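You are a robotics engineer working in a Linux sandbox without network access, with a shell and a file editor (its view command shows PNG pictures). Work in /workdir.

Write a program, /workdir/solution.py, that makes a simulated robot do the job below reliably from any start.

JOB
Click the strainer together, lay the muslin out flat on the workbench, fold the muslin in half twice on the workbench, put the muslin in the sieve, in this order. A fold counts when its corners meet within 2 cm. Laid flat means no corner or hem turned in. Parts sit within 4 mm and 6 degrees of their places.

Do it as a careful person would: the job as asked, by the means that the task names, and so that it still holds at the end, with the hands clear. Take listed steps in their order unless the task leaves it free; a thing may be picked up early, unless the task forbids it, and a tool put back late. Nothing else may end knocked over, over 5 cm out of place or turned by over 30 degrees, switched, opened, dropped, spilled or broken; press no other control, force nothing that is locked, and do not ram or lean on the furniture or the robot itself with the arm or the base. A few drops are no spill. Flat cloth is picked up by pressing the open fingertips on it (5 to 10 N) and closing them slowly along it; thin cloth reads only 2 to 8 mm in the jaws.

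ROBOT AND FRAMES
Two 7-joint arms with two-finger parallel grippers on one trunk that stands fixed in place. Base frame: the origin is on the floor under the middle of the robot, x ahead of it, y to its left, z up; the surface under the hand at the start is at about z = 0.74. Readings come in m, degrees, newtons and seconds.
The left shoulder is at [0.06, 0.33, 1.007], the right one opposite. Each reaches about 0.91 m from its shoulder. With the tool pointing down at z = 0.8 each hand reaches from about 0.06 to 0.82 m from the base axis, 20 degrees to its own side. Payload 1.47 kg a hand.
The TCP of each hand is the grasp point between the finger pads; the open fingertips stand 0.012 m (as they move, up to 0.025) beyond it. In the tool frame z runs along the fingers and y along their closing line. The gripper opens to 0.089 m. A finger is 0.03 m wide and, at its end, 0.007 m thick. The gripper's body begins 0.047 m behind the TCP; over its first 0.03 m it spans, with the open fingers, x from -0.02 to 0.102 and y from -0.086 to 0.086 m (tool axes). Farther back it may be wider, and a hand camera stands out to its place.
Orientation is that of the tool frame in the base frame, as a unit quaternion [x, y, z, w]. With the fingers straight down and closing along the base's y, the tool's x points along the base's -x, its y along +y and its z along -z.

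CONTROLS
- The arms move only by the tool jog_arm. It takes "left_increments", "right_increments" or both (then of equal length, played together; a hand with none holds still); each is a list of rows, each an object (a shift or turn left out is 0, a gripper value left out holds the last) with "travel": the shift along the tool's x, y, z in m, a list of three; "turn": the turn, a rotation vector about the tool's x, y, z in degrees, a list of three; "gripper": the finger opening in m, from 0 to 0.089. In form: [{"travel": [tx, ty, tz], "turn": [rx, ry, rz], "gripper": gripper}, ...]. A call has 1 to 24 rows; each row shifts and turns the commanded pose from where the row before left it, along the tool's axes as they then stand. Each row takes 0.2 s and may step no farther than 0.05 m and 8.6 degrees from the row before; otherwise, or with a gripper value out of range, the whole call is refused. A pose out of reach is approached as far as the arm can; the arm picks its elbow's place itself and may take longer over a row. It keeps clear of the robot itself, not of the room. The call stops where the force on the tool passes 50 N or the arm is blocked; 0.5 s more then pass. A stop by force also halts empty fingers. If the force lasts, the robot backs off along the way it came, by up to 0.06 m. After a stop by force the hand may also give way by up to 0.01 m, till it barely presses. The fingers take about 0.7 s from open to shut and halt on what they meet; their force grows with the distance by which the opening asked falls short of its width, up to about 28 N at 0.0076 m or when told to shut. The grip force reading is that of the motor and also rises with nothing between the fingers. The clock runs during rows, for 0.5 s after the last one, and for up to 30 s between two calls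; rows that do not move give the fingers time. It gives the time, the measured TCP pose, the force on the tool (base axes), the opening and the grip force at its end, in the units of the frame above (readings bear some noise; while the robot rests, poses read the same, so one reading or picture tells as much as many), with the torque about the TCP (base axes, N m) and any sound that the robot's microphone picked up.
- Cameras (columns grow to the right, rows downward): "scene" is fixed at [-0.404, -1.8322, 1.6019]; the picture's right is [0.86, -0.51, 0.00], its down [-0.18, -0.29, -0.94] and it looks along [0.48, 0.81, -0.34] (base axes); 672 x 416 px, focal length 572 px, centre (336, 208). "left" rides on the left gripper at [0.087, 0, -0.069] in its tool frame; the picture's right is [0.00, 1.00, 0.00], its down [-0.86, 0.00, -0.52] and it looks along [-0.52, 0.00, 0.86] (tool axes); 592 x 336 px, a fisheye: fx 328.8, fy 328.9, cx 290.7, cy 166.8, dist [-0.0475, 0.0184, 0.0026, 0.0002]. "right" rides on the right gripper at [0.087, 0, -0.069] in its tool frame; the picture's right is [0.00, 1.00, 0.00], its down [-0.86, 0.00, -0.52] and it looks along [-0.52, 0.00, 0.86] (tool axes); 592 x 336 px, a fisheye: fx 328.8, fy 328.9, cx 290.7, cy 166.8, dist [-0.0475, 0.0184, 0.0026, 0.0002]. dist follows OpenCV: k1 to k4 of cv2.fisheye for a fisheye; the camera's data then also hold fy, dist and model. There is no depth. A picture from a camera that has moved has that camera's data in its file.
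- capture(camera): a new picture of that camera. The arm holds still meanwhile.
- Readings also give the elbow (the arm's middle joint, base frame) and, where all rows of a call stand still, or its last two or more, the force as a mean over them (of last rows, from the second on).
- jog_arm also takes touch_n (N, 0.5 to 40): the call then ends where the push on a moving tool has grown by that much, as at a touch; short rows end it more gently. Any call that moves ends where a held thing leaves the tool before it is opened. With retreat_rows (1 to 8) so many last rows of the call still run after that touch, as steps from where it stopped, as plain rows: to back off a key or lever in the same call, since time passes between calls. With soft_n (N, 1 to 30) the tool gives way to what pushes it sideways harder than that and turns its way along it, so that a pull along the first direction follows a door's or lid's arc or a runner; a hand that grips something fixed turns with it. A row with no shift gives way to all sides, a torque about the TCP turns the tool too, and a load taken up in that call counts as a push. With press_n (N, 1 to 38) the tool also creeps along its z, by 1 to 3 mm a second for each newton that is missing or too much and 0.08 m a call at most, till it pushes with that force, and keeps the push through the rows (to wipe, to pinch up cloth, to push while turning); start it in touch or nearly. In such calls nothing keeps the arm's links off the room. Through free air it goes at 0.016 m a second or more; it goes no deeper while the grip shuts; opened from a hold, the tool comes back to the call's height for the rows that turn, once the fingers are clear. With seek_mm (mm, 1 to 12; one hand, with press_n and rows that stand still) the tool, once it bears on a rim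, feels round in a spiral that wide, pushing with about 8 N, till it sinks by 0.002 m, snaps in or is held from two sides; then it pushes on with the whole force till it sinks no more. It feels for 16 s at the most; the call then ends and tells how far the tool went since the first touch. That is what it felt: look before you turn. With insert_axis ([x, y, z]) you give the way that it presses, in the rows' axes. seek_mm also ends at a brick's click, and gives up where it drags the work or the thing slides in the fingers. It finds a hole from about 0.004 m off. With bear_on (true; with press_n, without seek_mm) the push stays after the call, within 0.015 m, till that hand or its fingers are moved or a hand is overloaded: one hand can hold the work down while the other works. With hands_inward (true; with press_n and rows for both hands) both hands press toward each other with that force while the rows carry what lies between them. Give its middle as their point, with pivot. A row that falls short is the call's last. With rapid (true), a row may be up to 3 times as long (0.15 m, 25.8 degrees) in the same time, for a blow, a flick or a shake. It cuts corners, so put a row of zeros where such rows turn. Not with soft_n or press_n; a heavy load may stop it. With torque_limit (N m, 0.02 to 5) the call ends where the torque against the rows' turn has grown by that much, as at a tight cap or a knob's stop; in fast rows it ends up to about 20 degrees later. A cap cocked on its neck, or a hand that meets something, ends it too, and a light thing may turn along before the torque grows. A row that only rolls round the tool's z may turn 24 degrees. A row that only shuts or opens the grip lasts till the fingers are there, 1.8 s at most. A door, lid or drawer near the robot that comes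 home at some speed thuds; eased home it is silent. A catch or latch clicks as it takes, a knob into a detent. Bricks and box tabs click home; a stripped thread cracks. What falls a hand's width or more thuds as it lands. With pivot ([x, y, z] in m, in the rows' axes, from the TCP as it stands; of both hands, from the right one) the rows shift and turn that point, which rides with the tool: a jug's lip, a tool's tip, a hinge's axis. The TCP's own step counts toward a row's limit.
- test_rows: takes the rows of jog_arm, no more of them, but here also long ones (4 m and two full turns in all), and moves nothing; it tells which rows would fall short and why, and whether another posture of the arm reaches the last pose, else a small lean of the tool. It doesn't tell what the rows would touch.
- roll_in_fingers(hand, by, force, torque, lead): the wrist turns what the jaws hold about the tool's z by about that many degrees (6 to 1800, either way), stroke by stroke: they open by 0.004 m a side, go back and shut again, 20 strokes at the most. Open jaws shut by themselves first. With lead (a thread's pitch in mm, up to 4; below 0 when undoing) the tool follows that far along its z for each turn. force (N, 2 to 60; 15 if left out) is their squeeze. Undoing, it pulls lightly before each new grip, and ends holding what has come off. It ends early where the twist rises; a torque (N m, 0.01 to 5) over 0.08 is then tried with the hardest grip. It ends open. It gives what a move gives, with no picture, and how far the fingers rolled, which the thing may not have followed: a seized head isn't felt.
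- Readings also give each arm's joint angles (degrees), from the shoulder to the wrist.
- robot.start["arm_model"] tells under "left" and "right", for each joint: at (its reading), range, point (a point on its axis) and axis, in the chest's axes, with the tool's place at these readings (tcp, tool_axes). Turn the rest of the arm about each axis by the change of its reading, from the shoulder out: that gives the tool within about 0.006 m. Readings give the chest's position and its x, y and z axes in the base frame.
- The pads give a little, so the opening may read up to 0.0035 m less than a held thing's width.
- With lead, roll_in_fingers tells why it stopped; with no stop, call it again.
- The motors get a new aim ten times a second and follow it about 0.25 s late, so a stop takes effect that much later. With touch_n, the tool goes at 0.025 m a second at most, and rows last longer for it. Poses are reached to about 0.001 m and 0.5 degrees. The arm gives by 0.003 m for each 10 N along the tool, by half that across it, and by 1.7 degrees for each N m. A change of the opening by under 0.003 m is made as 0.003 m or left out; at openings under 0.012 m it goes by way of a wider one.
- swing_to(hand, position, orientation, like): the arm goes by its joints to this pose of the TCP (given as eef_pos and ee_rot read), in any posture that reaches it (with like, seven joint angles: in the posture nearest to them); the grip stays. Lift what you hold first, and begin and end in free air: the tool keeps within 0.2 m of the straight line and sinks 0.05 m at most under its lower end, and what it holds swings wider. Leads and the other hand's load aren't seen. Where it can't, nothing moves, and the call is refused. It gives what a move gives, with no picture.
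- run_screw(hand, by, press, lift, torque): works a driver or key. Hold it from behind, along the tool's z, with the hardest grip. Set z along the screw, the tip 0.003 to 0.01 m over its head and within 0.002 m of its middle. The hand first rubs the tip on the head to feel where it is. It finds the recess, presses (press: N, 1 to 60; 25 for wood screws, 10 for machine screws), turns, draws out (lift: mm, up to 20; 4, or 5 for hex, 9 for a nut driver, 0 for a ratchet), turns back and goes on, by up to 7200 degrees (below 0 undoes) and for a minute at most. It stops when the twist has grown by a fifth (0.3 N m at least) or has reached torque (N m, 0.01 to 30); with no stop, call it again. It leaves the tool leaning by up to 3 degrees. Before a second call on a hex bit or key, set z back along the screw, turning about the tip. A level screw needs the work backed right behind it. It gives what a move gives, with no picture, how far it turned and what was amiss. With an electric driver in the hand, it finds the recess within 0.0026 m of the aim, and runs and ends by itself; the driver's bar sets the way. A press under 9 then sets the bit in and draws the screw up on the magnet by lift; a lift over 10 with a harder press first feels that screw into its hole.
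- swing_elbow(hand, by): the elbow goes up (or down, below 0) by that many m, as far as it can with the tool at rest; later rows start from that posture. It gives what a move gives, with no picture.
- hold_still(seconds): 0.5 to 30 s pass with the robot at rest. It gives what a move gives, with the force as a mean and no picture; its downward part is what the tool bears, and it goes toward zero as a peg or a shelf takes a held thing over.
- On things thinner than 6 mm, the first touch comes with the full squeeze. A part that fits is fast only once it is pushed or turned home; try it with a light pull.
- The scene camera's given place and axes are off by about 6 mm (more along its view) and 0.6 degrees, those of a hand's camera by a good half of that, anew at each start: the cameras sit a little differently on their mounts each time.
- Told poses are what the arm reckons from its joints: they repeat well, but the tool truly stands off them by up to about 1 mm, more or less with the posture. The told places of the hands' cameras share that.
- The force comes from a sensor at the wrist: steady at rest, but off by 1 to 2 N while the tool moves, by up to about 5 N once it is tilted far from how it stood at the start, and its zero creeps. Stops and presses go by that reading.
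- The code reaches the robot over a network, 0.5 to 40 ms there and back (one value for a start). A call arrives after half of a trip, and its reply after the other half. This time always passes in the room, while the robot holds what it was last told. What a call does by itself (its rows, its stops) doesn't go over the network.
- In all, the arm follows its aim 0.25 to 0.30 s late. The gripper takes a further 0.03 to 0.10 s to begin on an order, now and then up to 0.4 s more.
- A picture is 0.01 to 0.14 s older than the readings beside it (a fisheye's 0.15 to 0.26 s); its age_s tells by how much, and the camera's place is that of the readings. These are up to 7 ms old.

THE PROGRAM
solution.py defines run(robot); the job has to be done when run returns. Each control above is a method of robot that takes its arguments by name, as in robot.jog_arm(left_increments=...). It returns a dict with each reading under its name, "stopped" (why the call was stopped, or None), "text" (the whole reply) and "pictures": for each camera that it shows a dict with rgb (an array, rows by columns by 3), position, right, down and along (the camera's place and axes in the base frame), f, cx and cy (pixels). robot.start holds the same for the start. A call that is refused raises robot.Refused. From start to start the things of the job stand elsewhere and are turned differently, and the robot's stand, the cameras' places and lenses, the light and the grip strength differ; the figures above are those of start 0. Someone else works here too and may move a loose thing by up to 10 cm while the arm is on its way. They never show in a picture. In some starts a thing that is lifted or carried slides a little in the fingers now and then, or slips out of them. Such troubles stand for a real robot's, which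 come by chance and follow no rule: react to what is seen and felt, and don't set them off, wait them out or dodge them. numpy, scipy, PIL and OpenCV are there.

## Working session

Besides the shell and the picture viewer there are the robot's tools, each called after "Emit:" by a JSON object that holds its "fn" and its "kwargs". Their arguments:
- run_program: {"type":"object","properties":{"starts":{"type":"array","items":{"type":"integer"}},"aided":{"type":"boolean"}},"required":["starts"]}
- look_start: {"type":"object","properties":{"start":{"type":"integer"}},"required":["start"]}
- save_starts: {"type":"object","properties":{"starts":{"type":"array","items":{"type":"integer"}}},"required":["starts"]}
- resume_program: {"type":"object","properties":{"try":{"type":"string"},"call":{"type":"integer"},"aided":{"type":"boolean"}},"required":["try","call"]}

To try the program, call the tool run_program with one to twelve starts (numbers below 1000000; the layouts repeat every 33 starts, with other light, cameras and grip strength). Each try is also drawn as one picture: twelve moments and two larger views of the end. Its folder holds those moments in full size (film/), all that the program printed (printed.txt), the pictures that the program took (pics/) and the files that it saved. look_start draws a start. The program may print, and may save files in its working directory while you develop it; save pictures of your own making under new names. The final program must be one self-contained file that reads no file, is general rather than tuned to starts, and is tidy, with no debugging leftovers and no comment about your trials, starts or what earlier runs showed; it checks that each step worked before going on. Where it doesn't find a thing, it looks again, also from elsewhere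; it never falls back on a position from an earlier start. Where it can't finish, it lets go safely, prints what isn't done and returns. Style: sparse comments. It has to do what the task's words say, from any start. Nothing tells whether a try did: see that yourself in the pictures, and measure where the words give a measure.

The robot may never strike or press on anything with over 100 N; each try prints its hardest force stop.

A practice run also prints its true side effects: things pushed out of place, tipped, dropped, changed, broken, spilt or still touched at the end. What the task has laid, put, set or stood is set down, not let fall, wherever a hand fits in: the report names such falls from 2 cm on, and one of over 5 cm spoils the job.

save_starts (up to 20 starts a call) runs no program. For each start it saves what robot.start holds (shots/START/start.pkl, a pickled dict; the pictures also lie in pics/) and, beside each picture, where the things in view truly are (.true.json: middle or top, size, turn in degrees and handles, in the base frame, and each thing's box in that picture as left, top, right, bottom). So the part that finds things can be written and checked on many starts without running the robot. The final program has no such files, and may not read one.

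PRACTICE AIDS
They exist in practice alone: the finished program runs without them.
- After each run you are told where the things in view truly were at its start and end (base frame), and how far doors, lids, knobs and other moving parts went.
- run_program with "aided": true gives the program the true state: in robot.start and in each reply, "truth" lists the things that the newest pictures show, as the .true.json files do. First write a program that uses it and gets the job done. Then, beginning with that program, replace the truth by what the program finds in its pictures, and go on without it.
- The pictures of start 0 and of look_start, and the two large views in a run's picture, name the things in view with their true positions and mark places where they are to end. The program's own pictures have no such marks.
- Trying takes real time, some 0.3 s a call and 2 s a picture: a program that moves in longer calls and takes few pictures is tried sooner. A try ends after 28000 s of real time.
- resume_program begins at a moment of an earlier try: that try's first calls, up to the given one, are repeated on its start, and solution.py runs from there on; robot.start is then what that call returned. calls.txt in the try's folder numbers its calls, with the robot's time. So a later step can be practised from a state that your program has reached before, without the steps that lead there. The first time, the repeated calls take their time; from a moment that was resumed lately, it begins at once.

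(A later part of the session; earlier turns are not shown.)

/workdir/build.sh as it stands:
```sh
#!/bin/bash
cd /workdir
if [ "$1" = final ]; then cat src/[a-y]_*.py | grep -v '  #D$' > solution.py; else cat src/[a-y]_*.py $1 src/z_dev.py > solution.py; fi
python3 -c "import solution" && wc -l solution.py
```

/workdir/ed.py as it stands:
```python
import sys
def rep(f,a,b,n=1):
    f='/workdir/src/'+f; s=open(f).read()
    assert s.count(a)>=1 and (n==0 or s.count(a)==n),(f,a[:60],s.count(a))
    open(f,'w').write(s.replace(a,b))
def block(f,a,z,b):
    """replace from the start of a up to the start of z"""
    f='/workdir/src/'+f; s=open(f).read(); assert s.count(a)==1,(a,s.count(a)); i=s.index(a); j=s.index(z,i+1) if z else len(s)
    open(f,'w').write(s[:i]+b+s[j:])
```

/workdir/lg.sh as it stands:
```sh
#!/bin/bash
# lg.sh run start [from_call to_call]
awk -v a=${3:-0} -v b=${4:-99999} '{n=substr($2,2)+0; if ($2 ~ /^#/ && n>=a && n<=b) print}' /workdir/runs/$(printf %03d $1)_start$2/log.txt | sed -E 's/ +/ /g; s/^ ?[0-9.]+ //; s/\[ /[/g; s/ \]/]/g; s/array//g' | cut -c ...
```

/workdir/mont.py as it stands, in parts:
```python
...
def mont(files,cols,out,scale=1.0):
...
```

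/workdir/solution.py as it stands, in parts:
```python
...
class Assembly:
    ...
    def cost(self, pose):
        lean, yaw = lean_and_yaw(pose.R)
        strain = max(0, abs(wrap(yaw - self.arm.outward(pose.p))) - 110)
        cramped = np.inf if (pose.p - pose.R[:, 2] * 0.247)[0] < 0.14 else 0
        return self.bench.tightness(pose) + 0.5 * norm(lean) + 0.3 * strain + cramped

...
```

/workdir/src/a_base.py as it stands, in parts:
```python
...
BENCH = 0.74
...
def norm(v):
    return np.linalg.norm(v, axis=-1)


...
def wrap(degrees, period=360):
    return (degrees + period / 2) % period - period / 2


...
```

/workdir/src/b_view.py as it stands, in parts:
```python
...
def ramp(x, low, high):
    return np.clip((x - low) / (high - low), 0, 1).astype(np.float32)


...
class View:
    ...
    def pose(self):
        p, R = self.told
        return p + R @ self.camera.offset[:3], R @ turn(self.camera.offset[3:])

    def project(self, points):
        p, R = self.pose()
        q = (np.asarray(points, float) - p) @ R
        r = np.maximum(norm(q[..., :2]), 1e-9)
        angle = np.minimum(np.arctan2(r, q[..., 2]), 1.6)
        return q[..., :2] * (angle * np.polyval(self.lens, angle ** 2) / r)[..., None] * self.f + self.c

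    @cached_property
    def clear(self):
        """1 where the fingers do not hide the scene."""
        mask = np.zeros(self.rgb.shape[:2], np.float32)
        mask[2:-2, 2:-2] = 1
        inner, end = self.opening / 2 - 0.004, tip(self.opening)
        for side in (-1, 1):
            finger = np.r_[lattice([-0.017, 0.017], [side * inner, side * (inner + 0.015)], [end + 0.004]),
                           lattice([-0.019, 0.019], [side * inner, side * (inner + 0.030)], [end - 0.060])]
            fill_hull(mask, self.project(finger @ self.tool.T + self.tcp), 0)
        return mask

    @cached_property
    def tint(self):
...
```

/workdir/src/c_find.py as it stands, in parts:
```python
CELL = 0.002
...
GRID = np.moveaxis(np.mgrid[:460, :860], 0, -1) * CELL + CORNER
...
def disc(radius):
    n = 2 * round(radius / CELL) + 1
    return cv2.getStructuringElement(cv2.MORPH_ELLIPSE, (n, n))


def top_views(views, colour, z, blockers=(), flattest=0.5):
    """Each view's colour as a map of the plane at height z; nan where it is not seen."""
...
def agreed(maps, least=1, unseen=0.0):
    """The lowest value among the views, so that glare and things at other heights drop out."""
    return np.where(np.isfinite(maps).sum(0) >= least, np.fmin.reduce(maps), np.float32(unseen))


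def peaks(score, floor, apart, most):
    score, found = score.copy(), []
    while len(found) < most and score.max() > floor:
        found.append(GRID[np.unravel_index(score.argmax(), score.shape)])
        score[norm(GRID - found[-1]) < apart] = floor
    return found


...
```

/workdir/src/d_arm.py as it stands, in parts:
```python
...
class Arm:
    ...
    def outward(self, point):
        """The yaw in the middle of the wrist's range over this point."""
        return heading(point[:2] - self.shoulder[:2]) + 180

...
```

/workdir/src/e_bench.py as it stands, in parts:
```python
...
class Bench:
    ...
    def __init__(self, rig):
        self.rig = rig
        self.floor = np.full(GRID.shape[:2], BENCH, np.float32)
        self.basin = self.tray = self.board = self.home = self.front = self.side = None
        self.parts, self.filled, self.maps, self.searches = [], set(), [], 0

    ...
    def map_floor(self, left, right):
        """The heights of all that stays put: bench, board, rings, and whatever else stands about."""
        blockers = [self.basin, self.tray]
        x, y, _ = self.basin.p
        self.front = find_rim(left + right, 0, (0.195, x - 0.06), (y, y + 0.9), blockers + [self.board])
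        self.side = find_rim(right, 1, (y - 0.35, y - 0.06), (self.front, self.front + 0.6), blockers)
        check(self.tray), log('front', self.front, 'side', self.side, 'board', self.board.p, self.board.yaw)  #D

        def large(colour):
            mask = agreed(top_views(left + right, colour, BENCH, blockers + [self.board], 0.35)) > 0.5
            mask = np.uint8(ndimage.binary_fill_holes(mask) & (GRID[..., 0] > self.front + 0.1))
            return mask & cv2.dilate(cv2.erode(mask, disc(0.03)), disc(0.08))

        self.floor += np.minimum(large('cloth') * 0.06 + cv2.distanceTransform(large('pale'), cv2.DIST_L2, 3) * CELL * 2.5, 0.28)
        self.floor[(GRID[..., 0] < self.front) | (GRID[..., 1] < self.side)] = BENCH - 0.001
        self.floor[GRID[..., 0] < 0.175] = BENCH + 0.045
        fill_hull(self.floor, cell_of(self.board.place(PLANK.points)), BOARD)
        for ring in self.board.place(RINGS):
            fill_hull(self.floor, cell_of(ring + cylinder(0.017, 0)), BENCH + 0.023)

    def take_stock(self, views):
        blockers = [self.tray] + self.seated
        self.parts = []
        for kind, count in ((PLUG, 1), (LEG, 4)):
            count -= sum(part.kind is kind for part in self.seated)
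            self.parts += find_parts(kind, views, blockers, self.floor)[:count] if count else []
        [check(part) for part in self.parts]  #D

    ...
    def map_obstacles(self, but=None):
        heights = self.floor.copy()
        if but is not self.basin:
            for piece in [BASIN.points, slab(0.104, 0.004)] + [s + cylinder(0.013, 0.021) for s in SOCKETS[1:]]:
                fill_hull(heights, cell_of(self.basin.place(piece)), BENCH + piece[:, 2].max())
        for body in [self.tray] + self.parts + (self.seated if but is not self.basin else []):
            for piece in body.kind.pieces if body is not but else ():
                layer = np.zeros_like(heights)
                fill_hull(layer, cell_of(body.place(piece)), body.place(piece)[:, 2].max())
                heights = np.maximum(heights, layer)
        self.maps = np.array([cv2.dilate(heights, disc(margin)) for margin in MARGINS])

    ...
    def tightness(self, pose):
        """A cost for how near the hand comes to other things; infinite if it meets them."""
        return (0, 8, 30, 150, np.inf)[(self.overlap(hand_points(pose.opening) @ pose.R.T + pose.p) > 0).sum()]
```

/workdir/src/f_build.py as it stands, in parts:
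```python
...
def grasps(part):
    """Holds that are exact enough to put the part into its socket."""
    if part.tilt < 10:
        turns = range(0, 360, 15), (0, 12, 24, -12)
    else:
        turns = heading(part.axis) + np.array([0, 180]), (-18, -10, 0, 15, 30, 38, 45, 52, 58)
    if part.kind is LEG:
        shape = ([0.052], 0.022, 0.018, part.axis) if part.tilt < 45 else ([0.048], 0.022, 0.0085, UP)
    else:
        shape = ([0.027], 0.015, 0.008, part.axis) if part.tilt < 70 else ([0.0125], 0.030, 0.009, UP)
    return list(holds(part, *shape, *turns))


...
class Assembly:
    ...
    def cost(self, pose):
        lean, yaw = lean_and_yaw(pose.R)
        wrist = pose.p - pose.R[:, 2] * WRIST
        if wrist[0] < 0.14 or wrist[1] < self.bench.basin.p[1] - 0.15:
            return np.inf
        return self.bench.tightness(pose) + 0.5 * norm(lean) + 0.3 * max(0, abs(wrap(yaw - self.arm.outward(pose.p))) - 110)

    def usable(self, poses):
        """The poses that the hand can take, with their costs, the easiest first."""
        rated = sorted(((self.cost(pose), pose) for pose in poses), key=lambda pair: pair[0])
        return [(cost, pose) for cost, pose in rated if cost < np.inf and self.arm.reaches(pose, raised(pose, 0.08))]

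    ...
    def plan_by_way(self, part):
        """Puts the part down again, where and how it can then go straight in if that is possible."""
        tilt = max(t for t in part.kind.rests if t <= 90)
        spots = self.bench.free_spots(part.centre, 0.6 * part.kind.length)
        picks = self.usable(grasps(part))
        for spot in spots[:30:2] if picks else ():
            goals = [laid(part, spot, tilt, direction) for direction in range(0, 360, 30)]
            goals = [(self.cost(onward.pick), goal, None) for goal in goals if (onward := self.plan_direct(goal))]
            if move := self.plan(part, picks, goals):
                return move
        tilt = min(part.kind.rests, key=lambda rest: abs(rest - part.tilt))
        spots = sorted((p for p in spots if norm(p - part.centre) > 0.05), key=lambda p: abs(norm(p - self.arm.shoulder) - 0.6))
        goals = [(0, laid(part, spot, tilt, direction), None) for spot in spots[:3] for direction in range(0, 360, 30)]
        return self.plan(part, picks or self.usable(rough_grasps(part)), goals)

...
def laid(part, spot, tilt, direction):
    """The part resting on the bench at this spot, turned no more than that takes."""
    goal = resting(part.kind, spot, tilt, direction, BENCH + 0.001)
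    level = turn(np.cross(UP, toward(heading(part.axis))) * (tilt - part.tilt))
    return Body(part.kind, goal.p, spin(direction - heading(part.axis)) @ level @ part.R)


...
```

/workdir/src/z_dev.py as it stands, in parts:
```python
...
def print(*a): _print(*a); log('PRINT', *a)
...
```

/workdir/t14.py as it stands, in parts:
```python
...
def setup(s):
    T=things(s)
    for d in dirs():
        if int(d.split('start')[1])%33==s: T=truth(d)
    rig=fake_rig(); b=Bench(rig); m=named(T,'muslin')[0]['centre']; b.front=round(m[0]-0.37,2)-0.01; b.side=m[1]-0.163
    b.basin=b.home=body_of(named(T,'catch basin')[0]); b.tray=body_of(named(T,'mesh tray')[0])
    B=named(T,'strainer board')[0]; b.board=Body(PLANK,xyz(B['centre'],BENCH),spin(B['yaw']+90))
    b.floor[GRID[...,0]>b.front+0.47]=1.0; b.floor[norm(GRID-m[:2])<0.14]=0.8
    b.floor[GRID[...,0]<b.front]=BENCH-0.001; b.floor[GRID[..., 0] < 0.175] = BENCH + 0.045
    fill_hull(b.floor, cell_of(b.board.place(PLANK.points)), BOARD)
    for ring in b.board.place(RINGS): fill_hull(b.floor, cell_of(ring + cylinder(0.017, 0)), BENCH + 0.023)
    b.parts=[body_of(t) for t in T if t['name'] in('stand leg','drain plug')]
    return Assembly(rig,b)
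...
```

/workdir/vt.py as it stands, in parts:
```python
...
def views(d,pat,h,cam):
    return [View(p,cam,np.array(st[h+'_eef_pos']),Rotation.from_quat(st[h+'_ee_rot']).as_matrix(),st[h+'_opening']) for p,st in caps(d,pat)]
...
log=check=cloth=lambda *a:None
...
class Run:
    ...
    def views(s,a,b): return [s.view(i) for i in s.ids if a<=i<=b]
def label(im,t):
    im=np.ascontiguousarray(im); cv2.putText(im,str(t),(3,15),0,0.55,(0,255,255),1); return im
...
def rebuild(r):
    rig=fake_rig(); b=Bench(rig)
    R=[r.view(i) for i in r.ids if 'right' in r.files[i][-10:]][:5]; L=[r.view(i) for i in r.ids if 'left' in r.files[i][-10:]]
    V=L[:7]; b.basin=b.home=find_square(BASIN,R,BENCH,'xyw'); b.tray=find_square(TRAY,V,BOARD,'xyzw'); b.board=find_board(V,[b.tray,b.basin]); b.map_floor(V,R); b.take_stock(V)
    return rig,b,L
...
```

```bash
cd /workdir && python3 - <<'E'
from ed import *
rep('f_build.py',"(-18, -10, 0, 15, 30, 38, 45, 52, 58)","(-24, -18, -10, 0, 15, 30, 45, 52, 58, 64)")
rep('f_build.py',"if wrist[0] < 0.14 or wrist[1]","if norm(lean) > 74 or wrist[0] < 0.14 or wrist[1]")
rep('f_build.py',"""        return self.bench.tightness(pose) + 0.5 * norm(lean) + 0.3 * max(0, abs(wrap(yaw - self.arm.outward(pose.p))) - 110)
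""","""        strain = max(0, abs(wrap(yaw - self.arm.outward(pose.p))) - 110)
        return self.bench.tightness(pose) + 0.3 * norm(lean) + 0.012 * lean @ lean + 0.3 * strain
""")
rep('e_bench.py',"        self.floor += np.minimum(large('cloth') * 0.06 + cv2.distanceTransform(large('pale'), cv2.DIST_L2, 3) * CELL * 2.5, 0.28)\n",
"""        self.heap, stands = large('cloth'), large('paper')
        self.floor += np.minimum(stands * 0.045 + cv2.distanceTransform(stands, cv2.DIST_L2, 3) * CELL * 2.5, 0.28)
""")
rep('e_bench.py',"self.basin = self.tray = self.board = self.home","self.basin = self.tray = self.board = self.heap = self.home")
rep('e_bench.py',"""        if but is not self.basin:
""","""        if but is not self.basin:
            heights += self.heap * 0.06
""")
rep('e_bench.py',"blockers, self.floor)[:count]","blockers, self.floor + self.heap * np.float32(0.06))[:count]")
rep('b_view.py',"""    @cached_property
    def tone(""","""    @cached_property
    def paper(self):
        return ramp(self.pale - 3 * self.greenish, 0.55, 0.95)

    @cached_property
    def tone(""")
E
sed -i 's/b.floor\[norm(GRID-m\[:2\])<0.14\]=0.8/b.heap=np.uint8(norm(GRID-m[:2])<0.14)/' t14.py
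cat > t15.py <<'E'
from vt import *
ims=[]
for s in (1,7,4,12,20,18,29,5):
    r=Run(35,s); rig,b,L=rebuild(r); V=L[:7]+r.views(0,17); bl=[b.basin,b.tray,b.board]
    for v in V: v.q=v.pale-3*v.greenish
    for m in (agreed(top_views(V,'pale',BENCH,bl,0.35)),agreed(top_views(V,'q',BENCH,bl,0.35))/1.3,(b.floor-0.73)*4+b.heap*0.3):
        ims.append(cv2.applyColorMap(np.uint8(np.clip(m*255,0,255)),cv2.COLORMAP_TURBO)[60:,100:700][::-1,::-1])
mont(ims,6,'tmp/m.jpg',0.5)
E
python3 t15.py
(timeout 550 python3 t14.py '[2,4,6,12,14,18,20,22,28]' > tmp/a.txt 2>&1 &  timeout 550 python3 t14.py '[1,3,5,13,17,25,29]' > tmp/b.txt 2>&1; wait); cat tmp/a.txt tmp/b.txt
```

```text
2 y0.03 p>0 l>1 l>3 l>2 l90>4(52,38) 5s
4 y-0.08 p>0 l>1 l>3 l>2 l90>4(58,31) 6s
6 y0.03 p>0 l>1 l>3 l90>2(58,32) l90>4(58,32) 5s
12 y0.01 l>1 l>3 l>2 l>4 p113>[0.48 0.67](9,9) p113>[0.51 0.64](0,0) p113>[0.48 0.67](0,0) p113>[0.51 0.64](0,0) p113>[0.48 0.67](0,0) p113>[0.51 0.64](0,0) p113>[0.48 0.67](0,0) p113>[0.51 0.64](0,0) 145s
14 y0.03 p>0 l>1 l>3 l90>4(58,31)! l90>2(24,65)! 4s
18 y-0.09 p>0 l>1 y0.03 l>3 l>2 l90>4(24,66) 5s
20 y0.00 l>1 l>3 l>2 p113>[0.5 0.5](45,16)! p52>0(29,22) l90>[0.47 0.53](0,0) l90>4(52,37)! 8s
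22 y0.03 p>0 l>1 l>3 l>2 l90>4(24,65) 5s
28 y0.02 p>0 l>1 l>3 l>2 l90>4(24,65) 5s
1 y-0.01 p>0 l>1 l>3 l>2 l90>4(45,44)! 5s
3 y0.03 p>0 l>1 l>3 l>2 l90>4(24,65) 6s
5 y-0.07 p>0 l>1 l>3 l90>2(58,32) l90>[0.53 0.53](14,15) y0.00 l90>4(24,65)! 10s
13 y0.00 p>0 l>1 l>3 l>2 l90>4(24,65) 5s
17 y0.03 p>0 l>1 l>3 l>2 l90>4(58,31)! 6s
25 y0.02 p>0 l>1 l>3 l>2 l90>4(45,45)! 6s
29 y0.03 l>1 l>3 l>2 l90>4(24,65) p52>[0.5  0.64](17,17)! p52>0(45,7) 6s
```

View /workdir/tmp/m.jpg

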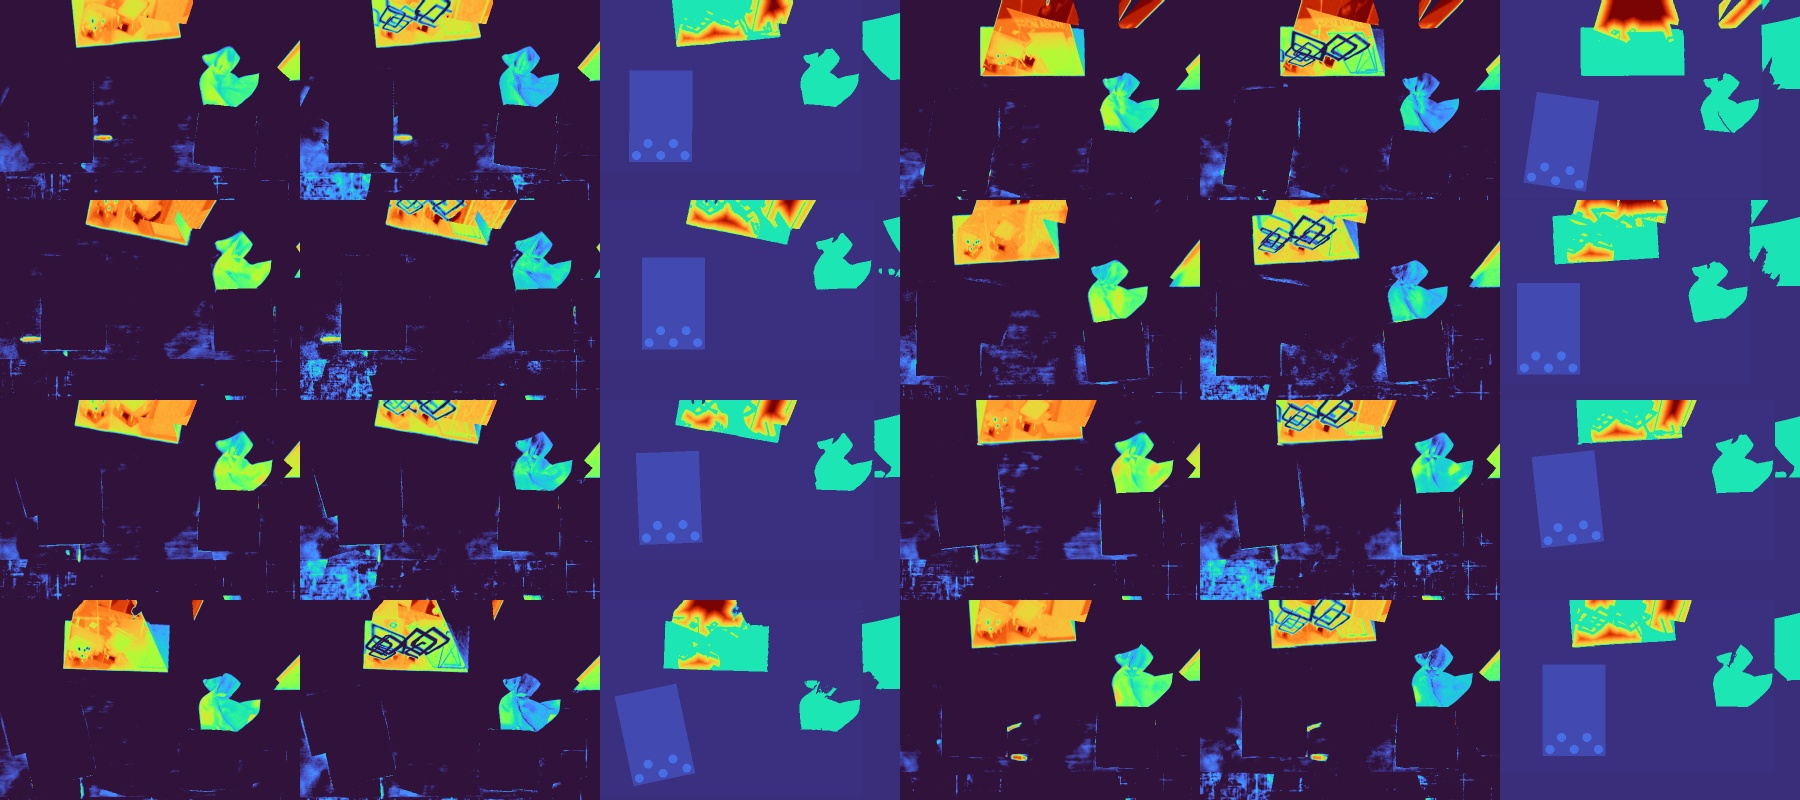

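```bash
cd /workdir && python3 - <<'E'
from ed import *
block('b_view.py',"    def paper(","    def tone(","")
block('e_bench.py',"        def large(colour):","        self.floor[(GRID[..., 0] < self.front) |",'''        blockers.append(self.board)
        pale = agreed(top_views(left + right, 'cloth', BENCH, blockers, 0.35)) > 0.5
        printed = np.fmax.reduce(top_views(left + right, 'blue', BENCH, blockers, 0.35)) > 0.8
        for patch in patches(pale & (GRID > [self.front + 0.1, self.side - 0.03]).all(-1), 0.03):
            log('patch', GRID[patch].mean(0), patch.sum() * CELL ** 2, printed[patch].mean())  #D
            if printed[patch].mean() > 0.05:
                self.floor += np.minimum(patch * 0.045 + depth_in(patch) * 2.5, 0.28)
            else:
                self.heap |= patch
''')
rep('e_bench.py',"self.board = self.heap = self.home","self.board = self.home")
rep('e_bench.py',"        self.basin = self.tray =","        self.heap = np.zeros(GRID.shape[:2], bool)\n        self.basin = self.tray =")
rep('c_find.py',"def peaks(",'''def depth_in(mask):
    return cv2.distanceTransform(np.uint8(mask), cv2.DIST_L2, 5) * CELL


def patches(mask, radius):
    """The parts of the mask that have room for a disc of this radius, parted at their necks."""
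    mask = ndimage.binary_fill_holes(mask)
    cores, count = ndimage.label(depth_in(mask) > radius)
    distance, nearest = ndimage.distance_transform_edt(cores == 0, CELL, return_indices=True)
    owner = cores[tuple(nearest)] * mask * (distance < radius + 0.08)
    return [ndimage.binary_propagation(cores == i, mask=owner == i) for i in range(1, count + 1)]


def peaks(''')
rep('f_build.py',"""        goals = [(0, laid(part, spot, tilt, direction), None) for spot in spots[:3] for direction in range(0, 360, 30)]
""","""        goals = [laid(part, spot, tilt, direction) for spot in spots[:3] for direction in range(0, 360, 45)]
        goals = [(-10 * len(self.usable(grasps(goal))), goal, None) for goal in goals]
""")
E
cat > t15.py <<'E'
from vt import *
import vt
vt.log=lambda *a: a[0]=='patch' and print(np.round(a[1],2),'%.3f %.2f'%a[2:],end='; ')
for s in (1,7,4,12,20,18,29,5):
    r=Run(35,s); rig,b,L=rebuild(r); print()
E
python3 t15.py & python3 t14.py '[12]' > tmp/a.txt; wait; cat tmp/a.txt; ./build.sh
```

```text
[ 0.69 -0.3 ] 0.035 0.00; [0.94 0.09] 0.075 0.10; 
[ 0.59 -0.3 ] 0.033 0.00; [0.86 0.07] 0.114 0.23; [ 0.97 -0.36] 0.011 0.00; 
[ 0.75 -0.35] 0.033 0.00; [ 0.95 -0.01] 0.065 0.13; 
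[ 0.64 -0.26] 0.036 0.00; [0.89 0.16] 0.100 0.21; 
[ 0.75 -0.36] 0.033 0.00; [0.95 0.05] 0.061 0.16; 
[ 0.75 -0.35] 0.035 0.00; [ 0.75 -0.47] 0.002 0.00; [0.94 0.07] 0.072 0.12; 
[ 0.58 -0.3 ] 0.031 0.00; [0.86 0.14] 0.100 0.19; 
[ 0.68 -0.35] 0.031 0.00; [ 0.77 -0.36] 0.002 0.00; [ 0.8  -0.38] 0.003 0.00; [0.93 0.1 ] 0.078 0.11; 
12 y0.01 l>1 l>3 l>2 l>4 p113>[0.4  0.74](9,10) p113>[0.4  0.74](45,15) p52>0(24,27) 27s
1359 solution.py
```

```bash
cd /workdir && python3 - <<'E'
from ed import *
rep('c_find.py',"mask = ndimage.binary_fill_holes(mask)","mask = ndimage.binary_fill_holes(cv2.morphologyEx(np.uint8(mask), cv2.MORPH_CLOSE, disc(0.004)))")
rep('e_bench.py',"printed[patch].mean() > 0.05","printed[patch].mean() > 0.03")
E
./build.sh
```

```text
1359 solution.py
```

Emit:
{"fn": "run_program", "kwargs": {"starts": [4,12,20,18,29,5,14,17], "aided": true}}

```text
start 4: the program ran to its end; ended at 869 s after 535 calls; force stops 0; side effects: none; picture: runs/036_start4/film.png
truly, at the start (base frame, m): catch basin middle [0.531, -0.37, 0.758], turned -89.0 degrees; mesh tray middle [0.63, 0.178, 0.769], turned 90.0 degrees; drain plug middle [0.639, 0.405, 0.766], turned -168.0 degrees; stand leg middle [0.408, 0.336, 0.781], turned 8.0 degrees; stand leg middle [0.683, 0.32, 0.79], turned -39.0 degrees; stand leg middle [0.464, 0.242, 0.79], turned -170.0 degrees; stand leg middle [0.464, 0.476, 0.751], turned -178.0 degrees; muslin middle [0.761, -0.337, 0.761], its own corners [[0.853, -0.275, 0.741], [0.817, -0.387, 0.741], [0.765, -0.486, 0.76], [0.639, -0.264, 0.755]], 34% lying open; sieve top [0.63, 0.178, 0.764], turned 90.0 degrees
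truly, at the end (base frame, m): catch basin middle [0.55, -0.117, 0.758], turned -90.0 degrees; mesh tray middle [0.551, -0.117, 0.84], turned 90.0 degrees; stand leg middle [0.632, -0.2, 0.787], turned -39.0 degrees; stand leg middle [0.468, -0.035, 0.787], turned -84.0 degrees; stand leg middle [0.468, -0.199, 0.787], turned 145.0 degrees; muslin middle [0.76, -0.336, 0.759], its own corners [[0.853, -0.275, 0.741], [0.817, -0.387, 0.741], [0.763, -0.485, 0.762], [0.633, -0.241, 0.748]], 36% lying open; workbench top [0.78, 0.25, 0.74], turned -90.0 degrees; sieve top [0.551, -0.117, 0.835], turned -90.0 degrees; strainer leaflet middle [0.97, 0.031, 0.873], turned -101.0 degrees; strainer board middle [0.605, 0.305, 0.751], turned -90.0 degrees
trying again: the tray did not click
trying again: a part is not home
trying again: the tray did not click
trying again: the tray did not click
trying again: the tray did not click
EXC Failed('the tray did not click')

start 12: the program ran to its end; ended at 1029 s after 647 calls; force stops 0; side effects: none; picture: runs/036_start12/film.png
truly, at the start (base frame, m): catch basin middle [0.419, -0.261, 0.758], turned -84.0 degrees; mesh tray middle [0.564, 0.269, 0.769], turned -99.0 degrees; drain plug middle [0.293, 0.352, 0.753], turned 94.0 degrees; stand leg middle [0.425, 0.453, 0.79], turned 41.0 degrees; stand leg middle [0.473, 0.457, 0.79], turned -19.0 degrees; stand leg middle [0.373, 0.542, 0.781], turned 126.0 degrees; stand leg middle [0.375, 0.43, 0.79], turned -6.0 degrees; muslin middle [0.661, -0.238, 0.759], its own corners [[0.753, -0.175, 0.741], [0.717, -0.287, 0.741], [0.668, -0.389, 0.752], [0.53, -0.171, 0.742]], 35% lying open; workbench top [0.68, 0.35, 0.74], turned -90.0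 degrees; sieve top [0.564, 0.269, 0.764], turned -99.0 degrees; strainer board middle [0.505, 0.405, 0.751], turned -90.0 degrees
truly, at the end (base frame, m): catch basin middle [0.439, -0.013, 0.758], turned -90.0 degrees; mesh tray middle [0.439, -0.013, 0.84], turned -90.0 degrees; stand leg middle [0.52, -0.095, 0.787], turned -19.0 degrees; stand leg middle [0.356, -0.094, 0.787], turned -71.0 degrees; muslin middle [0.661, -0.237, 0.759], its own corners [[0.753, -0.175, 0.741], [0.717, -0.287, 0.741], [0.668, -0.389, 0.752], [0.532, -0.167, 0.742]], 35% lying open; workbench top [0.68, 0.35, 0.74], turned -90.0 degrees; sieve top [0.439, -0.013, 0.835], turned -90.0 degrees; strainer leaflet middle [0.865, 0.176, 0.873], turned -86.0 degrees; strainer board middle [0.505, 0.405, 0.751], turned -90.0 degrees
trying again: stopped in row 8 (left hand): the held thing left the tool; the commanded pose is now the measured one
trying again: stopped in row 7 (left hand): the held thing left the tool; the commanded pose is now the measured one
trying again: the tray did not click
trying again: stopped in row 5 (left hand): the held thing left the tool; the commanded pose is now the measured one
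trying again: the tray did not click
trying again: the tray did not click
EXC Failed('the tray did not click')

start 20: the program ran to its end; ended at 684 s after 464 calls; force stops 0; side effects: none; picture: runs/036_start20/film.png
truly, at the start (base frame, m): catch basin middle [0.528, -0.315, 0.758], turned -92.0 degrees; mesh tray middle [0.685, 0.409, 0.769], turned -74.0 degrees; drain plug middle [0.537, 0.164, 0.753], turned -61.0 degrees; stand leg middle [0.523, 0.433, 0.79], turned -82.0 degrees; stand leg middle [0.616, 0.232, 0.79], turned -37.0 degrees; stand leg middle [0.405, 0.278, 0.751], turned -91.0 degrees; stand leg middle [0.414, 0.329, 0.781], turned 92.0 degrees; muslin middle [0.761, -0.337, 0.76], its own corners [[0.853, -0.275, 0.741], [0.817, -0.387, 0.741], [0.765, -0.486, 0.759], [0.64, -0.275, 0.759]], 33% lying open; workbench top [0.78, 0.25, 0.74], turned -90.0 degrees; sieve top [0.685, 0.409, 0.764], turned -74.0 degrees
truly, at the end (base frame, m): catch basin middle [0.518, -0.007, 0.758], turned -90.0 degrees; mesh tray middle [0.685, 0.409, 0.769], turned -74.0 degrees; drain plug middle [0.537, 0.164, 0.753], turned -61.0 degrees; stand leg middle [0.436, 0.076, 0.787], turned -129.0 degrees; stand leg middle [0.438, -0.017, 0.756], turned -4.0 degrees; stand leg middle [0.405, 0.278, 0.751], turned -91.0 degrees; stand leg middle [0.604, -0.066, 0.786], turned 61.0 degrees; muslin middle [0.761, -0.337, 0.76], its own corners [[0.853, -0.275, 0.741], [0.817, -0.387, 0.741], [0.765, -0.486, 0.759], [0.628, -0.275, 0.742]], 34% lying open; workbench top [0.78, 0.25, 0.74], turned -90.0 degrees; sieve top [0.685, 0.409, 0.764], turned -74.0 degrees; strainer board middle [0.628, 0.322, 0.751], turned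 -88.0 degrees
trying again: the leg did not go in
trying again: [0.4  0.28 0.93] is out of reach
trying again: [0.4  0.28 0.93] is out of reach
trying again: [0.4  0.28 0.93] is out of reach
trying again: [0.4  0.28 0.93] is out of reach
trying again: [0.4  0.28 0.93] is out of reach
EXC Failed('[0.4  0.28 0.93] is out of reach')

start 18: the program ran to its end; ended at 1066 s after 694 calls; force stops 0; side effects: none; picture: runs/036_start18/film.png
truly, at the start (base frame, m): catch basin middle [0.517, -0.324, 0.758], turned -87.0 degrees; mesh tray middle [0.683, 0.333, 0.773], turned -84.0 degrees; drain plug middle [0.46, 0.353, 0.766], turned -125.0 degrees; stand leg middle [0.4, 0.287, 0.751], turned 95.0 degrees; stand leg middle [0.533, 0.351, 0.79], turned -51.0 degrees; stand leg middle [0.518, 0.294, 0.79], turned 28.0 degrees; stand leg middle [0.588, 0.066, 0.781], turned -146.0 degrees; muslin middle [0.761, -0.338, 0.759], its own corners [[0.853, -0.275, 0.741], [0.817, -0.387, 0.741], [0.768, -0.489, 0.752], [0.63, -0.271, 0.742]], 35% lying open; workbench top [0.78, 0.25, 0.74], turned -90.0 degrees; sieve top [0.683, 0.333, 0.767], turned -84.0 degrees; strainer board middle [0.623, 0.327, 0.751], turned -84.0 degrees
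truly, at the end (base frame, m): catch basin middle [0.543, 0.014, 0.758], turned -89.0 degrees; mesh tray middle [0.52, 0.027, 0.838], turned -90.0 degrees; drain plug middle [0.543, 0.014, 0.763], turned -167.0 degrees; stand leg middle [0.46, 0.094, 0.787], turned -78.0 degrees; stand leg middle [0.627, -0.067, 0.787], turned -2.0 degrees; stand leg middle [0.463, -0.07, 0.787], turned -175.0 degrees; muslin middle [0.761, -0.337, 0.759], its own corners [[0.853, -0.275, 0.741], [0.817, -0.387, 0.741], [0.768, -0.489, 0.752], [0.63, -0.271, 0.742]], 35% lying open; workbench top [0.78, 0.25, 0.74], turned -90.0 degrees; sieve top [0.52, 0.027, 0.832], turned -90.0 degrees; strainer board middle [0.623, 0.327, 0.751], turned -84.0 degrees
trying again: the basin does not stand still in sight
trying again: the basin does not stand still in sight
trying again: the leg did not go in
trying again: the tray did not click
trying again: the tray did not click
trying again: the tray did not click
trying again: the tray did not click
trying again: the tray did not click
EXC Failed('a part is not home')

start 29: the program ran to its end; ended at 1126 s after 722 calls; force stops 0; side effects: none; picture: runs/036_start29/film.png
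truly, at the start (base frame, m): catch basin middle [0.38, -0.236, 0.758], turned -92.0 degrees; mesh tray middle [0.536, 0.461, 0.769], turned 104.0 degrees; drain plug middle [0.281, 0.359, 0.756], turned -101.0 degrees; stand leg middle [0.597, 0.32, 0.79], turned 98.0 degrees; stand leg middle [0.27, 0.268, 0.751], turned 99.0 degrees; stand leg middle [0.357, 0.303, 0.79], turned 36.0 degrees; stand leg middle [0.352, 0.366, 0.79], turned 85.0 degrees; muslin middle [0.612, -0.287, 0.759], its own corners [[0.702, -0.224, 0.741], [0.667, -0.337, 0.741], [0.617, -0.439, 0.751], [0.491, -0.205, 0.756]], 34% lying open; workbench top [0.63, 0.3, 0.74], turned -90.0 degrees; sieve top [0.536, 0.461, 0.764], turned 104.0 degrees; strainer board middle [0.48, 0.379, 0.751], turned -78.0 degrees; strainer leaflet middle [0.83, 0.132, 0.873], turned -92.0 degrees
truly, at the end (base frame, m): catch basin middle [0.397, 0.012, 0.758], turned -90.0 degrees; mesh tray middle [0.411, 0.022, 0.839], turned -8.0 degrees; stand leg middle [0.314, 0.093, 0.787], turned 55.0 degrees; stand leg middle [0.316, -0.071, 0.787], turned -15.0 degrees; stand leg middle [0.48, -0.07, 0.787], turned 34.0 degrees; muslin middle [0.611, -0.286, 0.759], its own corners [[0.702, -0.224, 0.741], [0.667, -0.337, 0.741], [0.617, -0.439, 0.751], [0.483, -0.195, 0.741]], 36% lying open; workbench top [0.63, 0.3, 0.74], turned -90.0 degrees; sieve top [0.411, 0.022, 0.833], turned -98.0 degrees; strainer board middle [0.48, 0.379, 0.751], turned -78.0 degrees; strainer leaflet middle [0.83, 0.132, 0.873], turned -92.0 degrees
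trying again: a part is not home
trying again: [0.6  0.07 1.1 ] is out of reach
trying again: the tray did not click
trying again: the tray did not click
trying again: the tray did not click
trying again: the tray did not click
trying again: the tray did not click
EXC Failed('the tray did not click')

start 5: the program ran to its end; ended at 1117 s after 733 calls; force stops 0; side effects: none; picture: runs/036_start5/film.png
truly, at the start (base frame, m): catch basin middle [0.466, -0.306, 0.758], turned -91.0 degrees; mesh tray middle [0.662, 0.263, 0.773], turned 0.0 degrees; drain plug middle [0.455, 0.305, 0.766], turned -113.0 degrees; stand leg middle [0.41, 0.242, 0.79], turned -180.0 degrees; stand leg middle [0.513, 0.135, 0.751], turned -163.0 degrees; stand leg middle [0.392, 0.119, 0.751], turned -4.0 degrees; stand leg middle [0.457, 0.444, 0.781], turned 143.0 degrees; muslin middle [0.711, -0.338, 0.759], its own corners [[0.803, -0.275, 0.741], [0.767, -0.387, 0.741], [0.718, -0.489, 0.753], [0.58, -0.271, 0.742]], 34% lying open; workbench top [0.73, 0.25, 0.74], turned -90.0 degrees; sieve top [0.662, 0.263, 0.767], turned 0.0 degrees; strainer board middle [0.579, 0.303, 0.751], turned -90.0 degrees
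truly, at the end (base frame, m): catch basin middle [0.493, -0.096, 0.758], turned -89.0 degrees; mesh tray middle [0.479, -0.081, 0.84], turned 0.0 degrees; drain plug middle [0.493, -0.096, 0.763], turned -162.0 degrees; stand leg middle [0.412, -0.179, 0.787], turned 138.0 degrees; stand leg middle [0.576, -0.176, 0.787], turned 85.0 degrees; muslin middle [0.711, -0.337, 0.759], its own corners [[0.803, -0.275, 0.741], [0.767, -0.387, 0.741], [0.718, -0.489, 0.753], [0.58, -0.271, 0.742]], 35% lying open; workbench top [0.73, 0.25, 0.74], turned -90.0 degrees; sieve top [0.479, -0.081, 0.835], turned -90.0 degrees; strainer board middle [0.579, 0.303, 0.751], turned -90.0 degrees; strainer leaflet middle [0.936, 0.108, 0.873], turned -86.0 degrees
trying again: a part is not home
trying again: the fingers met something over the leg
trying again: the fingers met something over the leg
trying again: the tray did not click
trying again: the tray did not click
trying again: the tray did not click
trying again: a part is not home
trying again: the tray did not click
EXC Failed('the tray did not click')

start 14: the program ran to its end; ended at 1085 s after 703 calls; force stops 0; side effects: none; picture: runs/036_start14/film.png
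truly, at the start (base frame, m): catch basin middle [0.421, -0.212, 0.758], turned -91.0 degrees; mesh tray middle [0.606, 0.398, 0.769], turned 1.0 degrees; drain plug middle [0.408, 0.288, 0.766], turned -171.0 degrees; stand leg middle [0.409, 0.518, 0.751], turned 151.0 degrees; stand leg middle [0.36, 0.469, 0.751], turned -161.0 degrees; stand leg middle [0.375, 0.339, 0.79], turned 92.0 degrees; stand leg middle [0.313, 0.318, 0.781], turned 28.0 degrees; muslin middle [0.661, -0.237, 0.76], its own corners [[0.753, -0.175, 0.741], [0.717, -0.287, 0.741], [0.666, -0.388, 0.755], [0.532, -0.17, 0.748]], 34% lying open; workbench top [0.68, 0.35, 0.74], turned -90.0 degrees; sieve top [0.606, 0.398, 0.764], turned 1.0 degrees; strainer board middle [0.535, 0.306, 0.751], turned -89.0 degrees; strainer leaflet middle [0.872, 0.102, 0.873], turned -83.0 degrees
truly, at the end (base frame, m): catch basin middle [0.42, 0.021, 0.758], turned -90.0 degrees; mesh tray middle [0.419, 0.001, 0.84], turned -89.0 degrees; muslin middle [0.661, -0.237, 0.759], its own corners [[0.753, -0.175, 0.741], [0.717, -0.287, 0.741], [0.665, -0.388, 0.755], [0.53, -0.169, 0.741]], 34% lying open; workbench top [0.68, 0.35, 0.74], turned -90.0 degrees; sieve top [0.419, 0.001, 0.835], turned -89.0 degrees; strainer board middle [0.535, 0.306, 0.751], turned -89.0 degrees; strainer leaflet middle [0.872, 0.102, 0.873], turned -83.0 degrees
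trying again: stopped in row 14 (left hand): the held thing left the tool; the commanded pose is now the measured one
trying again: the leg did not go in
trying again: the basin does not stand still in sight
trying again: the tray did not click
trying again: the tray did not click
trying again: stopped in row 4 (left hand): the held thing left the tool; the commanded pose is now the measured one
trying again: the tray did not click
trying again: the tray did not click
EXC Failed('the tray did not click')

start 17: the program ran to its end; ended at 1001 s after 651 calls; force stops 0; side effects: none; picture: runs/036_start17/film.png
truly, at the start (base frame, m): catch basin middle [0.466, -0.293, 0.758], turned -88.0 degrees; mesh tray middle [0.694, 0.44, 0.769], turned -92.0 degrees; drain plug middle [0.462, 0.378, 0.766], turned 119.0 degrees; stand leg middle [0.458, 0.222, 0.781], turned -23.0 degrees; stand leg middle [0.359, 0.247, 0.781], turned 161.0 degrees; stand leg middle [0.394, 0.463, 0.79], turned -98.0 degrees; stand leg middle [0.49, 0.463, 0.76], turned -107.0 degrees; muslin middle [0.711, -0.288, 0.759], its own corners [[0.803, -0.225, 0.741], [0.767, -0.337, 0.741], [0.718, -0.439, 0.752], [0.58, -0.221, 0.742]], 35% lying open; workbench top [0.73, 0.3, 0.74], turned -90.0 degrees; sieve top [0.694, 0.439, 0.763], turned -92.0 degrees; strainer board middle [0.568, 0.381, 0.751], turned -91.0 degrees
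truly, at the end (base frame, m): catch basin middle [0.495, 0.023, 0.758], turned -91.0 degrees; mesh tray middle [0.479, 0.033, 0.844], turned 176.0 degrees; stand leg middle [0.413, -0.059, 0.787], turned -54.0 degrees; stand leg middle [0.577, -0.06, 0.787], turned 144.0 degrees; stand leg middle [0.414, 0.105, 0.787], turned -158.0 degrees; muslin middle [0.711, -0.287, 0.759], its own corners [[0.803, -0.225, 0.741], [0.767, -0.337, 0.741], [0.718, -0.439, 0.753], [0.58, -0.222, 0.742]], 35% lying open; workbench top [0.73, 0.3, 0.74], turned -90.0 degrees; sieve top [0.48, 0.033, 0.839], turned -94.0 degrees; strainer leaflet middle [0.943, 0.067, 0.873], turned -105.0 degrees
trying again: the plug did not go in
trying again: a part is not home
trying again: the tray did not click
trying again: the tray did not click
trying again: a part is not home
trying again: a part is not home
trying again: a part is not home
EXC Failed('a part is not home')
```

```bash
cd /workdir; for s in 4 12 18 29 5 14 17; do echo "== $s"; ./lg.sh 36 $s | grep 'pressed\|push_on\|tray stop\|plan \|snap' | sed -E 's/#[0-9]+ //; s/plan (\S+) (\S+).*/| \1\2/; s/pressed \[\S+ \S+ (\S+)\] (.).*/p\1\2/; s/push_on (.)\S+ (\S+) (.).*/o\1\2\3/; s/tray stop \[\S+ \S+ (\S+)\]/| tray\1/; s/!!.*snap.*/SNAP/; s/(p-?[0-9]+\.[0-9])[0-9]+/\1/' | tr '\n' ' ' | cut -c1-520; echo; done; cat runs/031_start7/calls.txt | tail -32 | head -3; for r in 028 029 030; do cut -c1-210 runs/${r}_start7/printed.txt | grep -i 'snap\|seat\|pressed' | head -8; done
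```

```text
== 4
| plug0 SNAP p-0.5T | leg1 SNAP p1.1T | leg3 SNAP p0.1T | leg2 SNAP p0.2T | leg4 p1.6F SNAP oT-0.0001T | tray-0.2692 oT0.0002F oT0.0003F oT0.0021F oT0.0004F oT0.0011F oT0.0014F oT0.0043F | tray0.4 oT0.0004F oT0.0005F oT0.0037F oT0.0004F oT0.0008F oT0.0009F oT0.0039F oT0.0F | tray-0.4684 oT0.0003F oT0.0004F oT0.004F oT0.0004F oT0.0007F oT0.0009F oT0.0038F oT0.0002F 

== 12
| leg1 SNAP p1.0T | leg3 SNAP p0.9T | leg2 SNAP p0.6T | leg4 SNAP p3.5T | plugNone | plugNone | plug0 | plugNone | plug0 SNAP p-0.0T | tray1.9237 oT0.0005F oT0.0006F oT0.0009F oT0.0009F | tray-0.3491 oT0.0004F oT0.0007F oT0.0006F oT0.0006F | tray-0.6094 oT0.0005F oT0.0007F oT0.0009F oT0.0006F | tray1.1583 oT0.0006F oT0.0007F oT0.0008F oT0.0008F 

== 18
| plug0 SNAP p-0.2T | leg1 SNAP p0.5T | leg3 SNAP p2.6T | leg2 SNAP p1.3T | leg4 p21.2F | leg4 SNAP p0.1T | tray7.0941 oT0.0002F oT0.0002F oT0.0002F oT-0.0001F | tray8.4493 oT0.0F oT0.0F oT0.0003F oT0.0F | tray11.1591 oT0.0F oT0.0002F oT0.0001F oT0.0002F | tray8.0926 oT0.0002F oT0.0001F oT0.0F oT0.0003F oT0.0002F oT0.0005F oT0.001F oT0.0007F | tray-0.4993 oT-0.0048F 

== 29
| leg1 SNAP p0.5T | leg3 p-0.8F oF-0.0063F | leg3 SNAP p0.1T | leg2 SNAP p0.0T | plugNone | plug0 SNAP p-0.2T | legNone | leg4 SNAP p-0.4T | tray1.2686 oT0.0007F oT0.0005F oT0.0006F oT0.0005F | tray7.4 oT0.0007F oT0.0005F oT0.0005F oT0.0006F | tray11.3762 oT0.0007F oT0.0005F oT0.0006F oT0.0006F | tray-0.2587 oT0.0005F oT0.0006F oT0.0007F oT0.0006F | tray0.2607 oT-0.0018F oT-0.0017F oT-0.0018F oT-0.002F | tray6.9961 oT-0.0016F oT0.0004F oT0.0006F oT-0.002F 

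== 5
| plug0 p3.4F oF-0.0056F | plug0 SNAP p-0.4T | leg1 SNAP p-0.1T | leg3 SNAP p-0.4T | leg2 SNAP p0.2T | leg4 | leg4 | leg4 SNAP p-0.9T | tray7.7513 oT0.0002F oT0.0F oT0.0001F oT0.0001F | tray3.4344 oT-0.0001F oT-0.0001F oT0.0001F oT0.0001F | tray13.4547 oT0.0001F oT0.0001F oT-0.0002F oT0.0001F | tray11.2 oT-0.0021F oT-0.0027F oT0.0007F oT0.0113F | tray0.5 oT0.0F oT-0.0021F oT0.0F oT-0.0001F oT-0.0005F oT-0.0007F oT-0.0004F oT0.0001F 

== 14
| plug0 SNAP p1.0T | leg1 SNAP p0.2T | leg3 SNAP p0.9T | leg4 | leg2 SNAP p0.2T | leg4 p22.2F | leg4 SNAP p0.6T | tray0.2265 oT0.0004F oT0.0006F oT0.0005F oT0.0004F | tray0.3101 oT0.0008F oT0.0006F oT0.0003F oT-0.0017F | tray-0.1686 oT0.0009F oT0.0006F oT0.0004F oT0.0004F oT-0.0019F oT-0.0028F oT-0.0023F oT-0.0014F | tray-0.1176 oT0.0006F oT0.0004F oT0.0005F oT0.0006F 

== 17
| plug0 p10.0F | plug0 p-0.1F oT-0.0184F | plug0 SNAP p-0.1T | leg1 SNAP p0.2T | leg3 SNAP p1.9T | leg2 SNAP p0.8T | leg4 SNAP p0.5T | tray0.1137 oT0.0009F oT0.0002F oT0.0005F oT0.0011F oT-0.0001F oT0.0004F oT0.0003F oT-0.0001F | tray11.7602 oT0.0112F | tray11.089 oT0.0111F | tray9.0402 oT-0.0004F oT-0.0037F oT0.0004F oT0.0097F oT0.0009F oT0.0014F oF-0.0045F 

145 183.3 s capture
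146 184.5 s jog_arm
147 185.4 s jog_arm
    ['the left tool went since the first touch: [-0.0005, -0.0004, -0.0139]', 'heard: snap', 'stopped in row 10 (left hand): it sank and bears again, or is held from two sides; the commanded pose is now the mea
    ['the left tool went since the first touch: [-0.0016, -0.0015, -0.0222]', 'heard: snap', 'stopped in row 10 (left hand): it sank and bears again, or is held from two sides; the commanded pose is now the mea
    ['heard: snap'] [ 0.3017 -0.0481  0.852 ] [-1.4  2.2 15.5] [0.05, -0.04, 0.03] 0.0
    ['heard: snap'] [ 0.4674 -0.0503  0.8519] [-2.   2.2 15. ] [0.05, 0.02, 0.02] 0.0
pressed 166.3 [('asin', [0.388, 0.032, 0.758], -90.0, 0), (' leg', [0.33, 0.384, 0.76], 20.0, 90), (' leg', [0.469, 0.114, 0.787], -167.0, 0), (' leg', [0.306, -0.051, 0.787], -52.0, 0), (' leg', [0.47, -0.05, 
```

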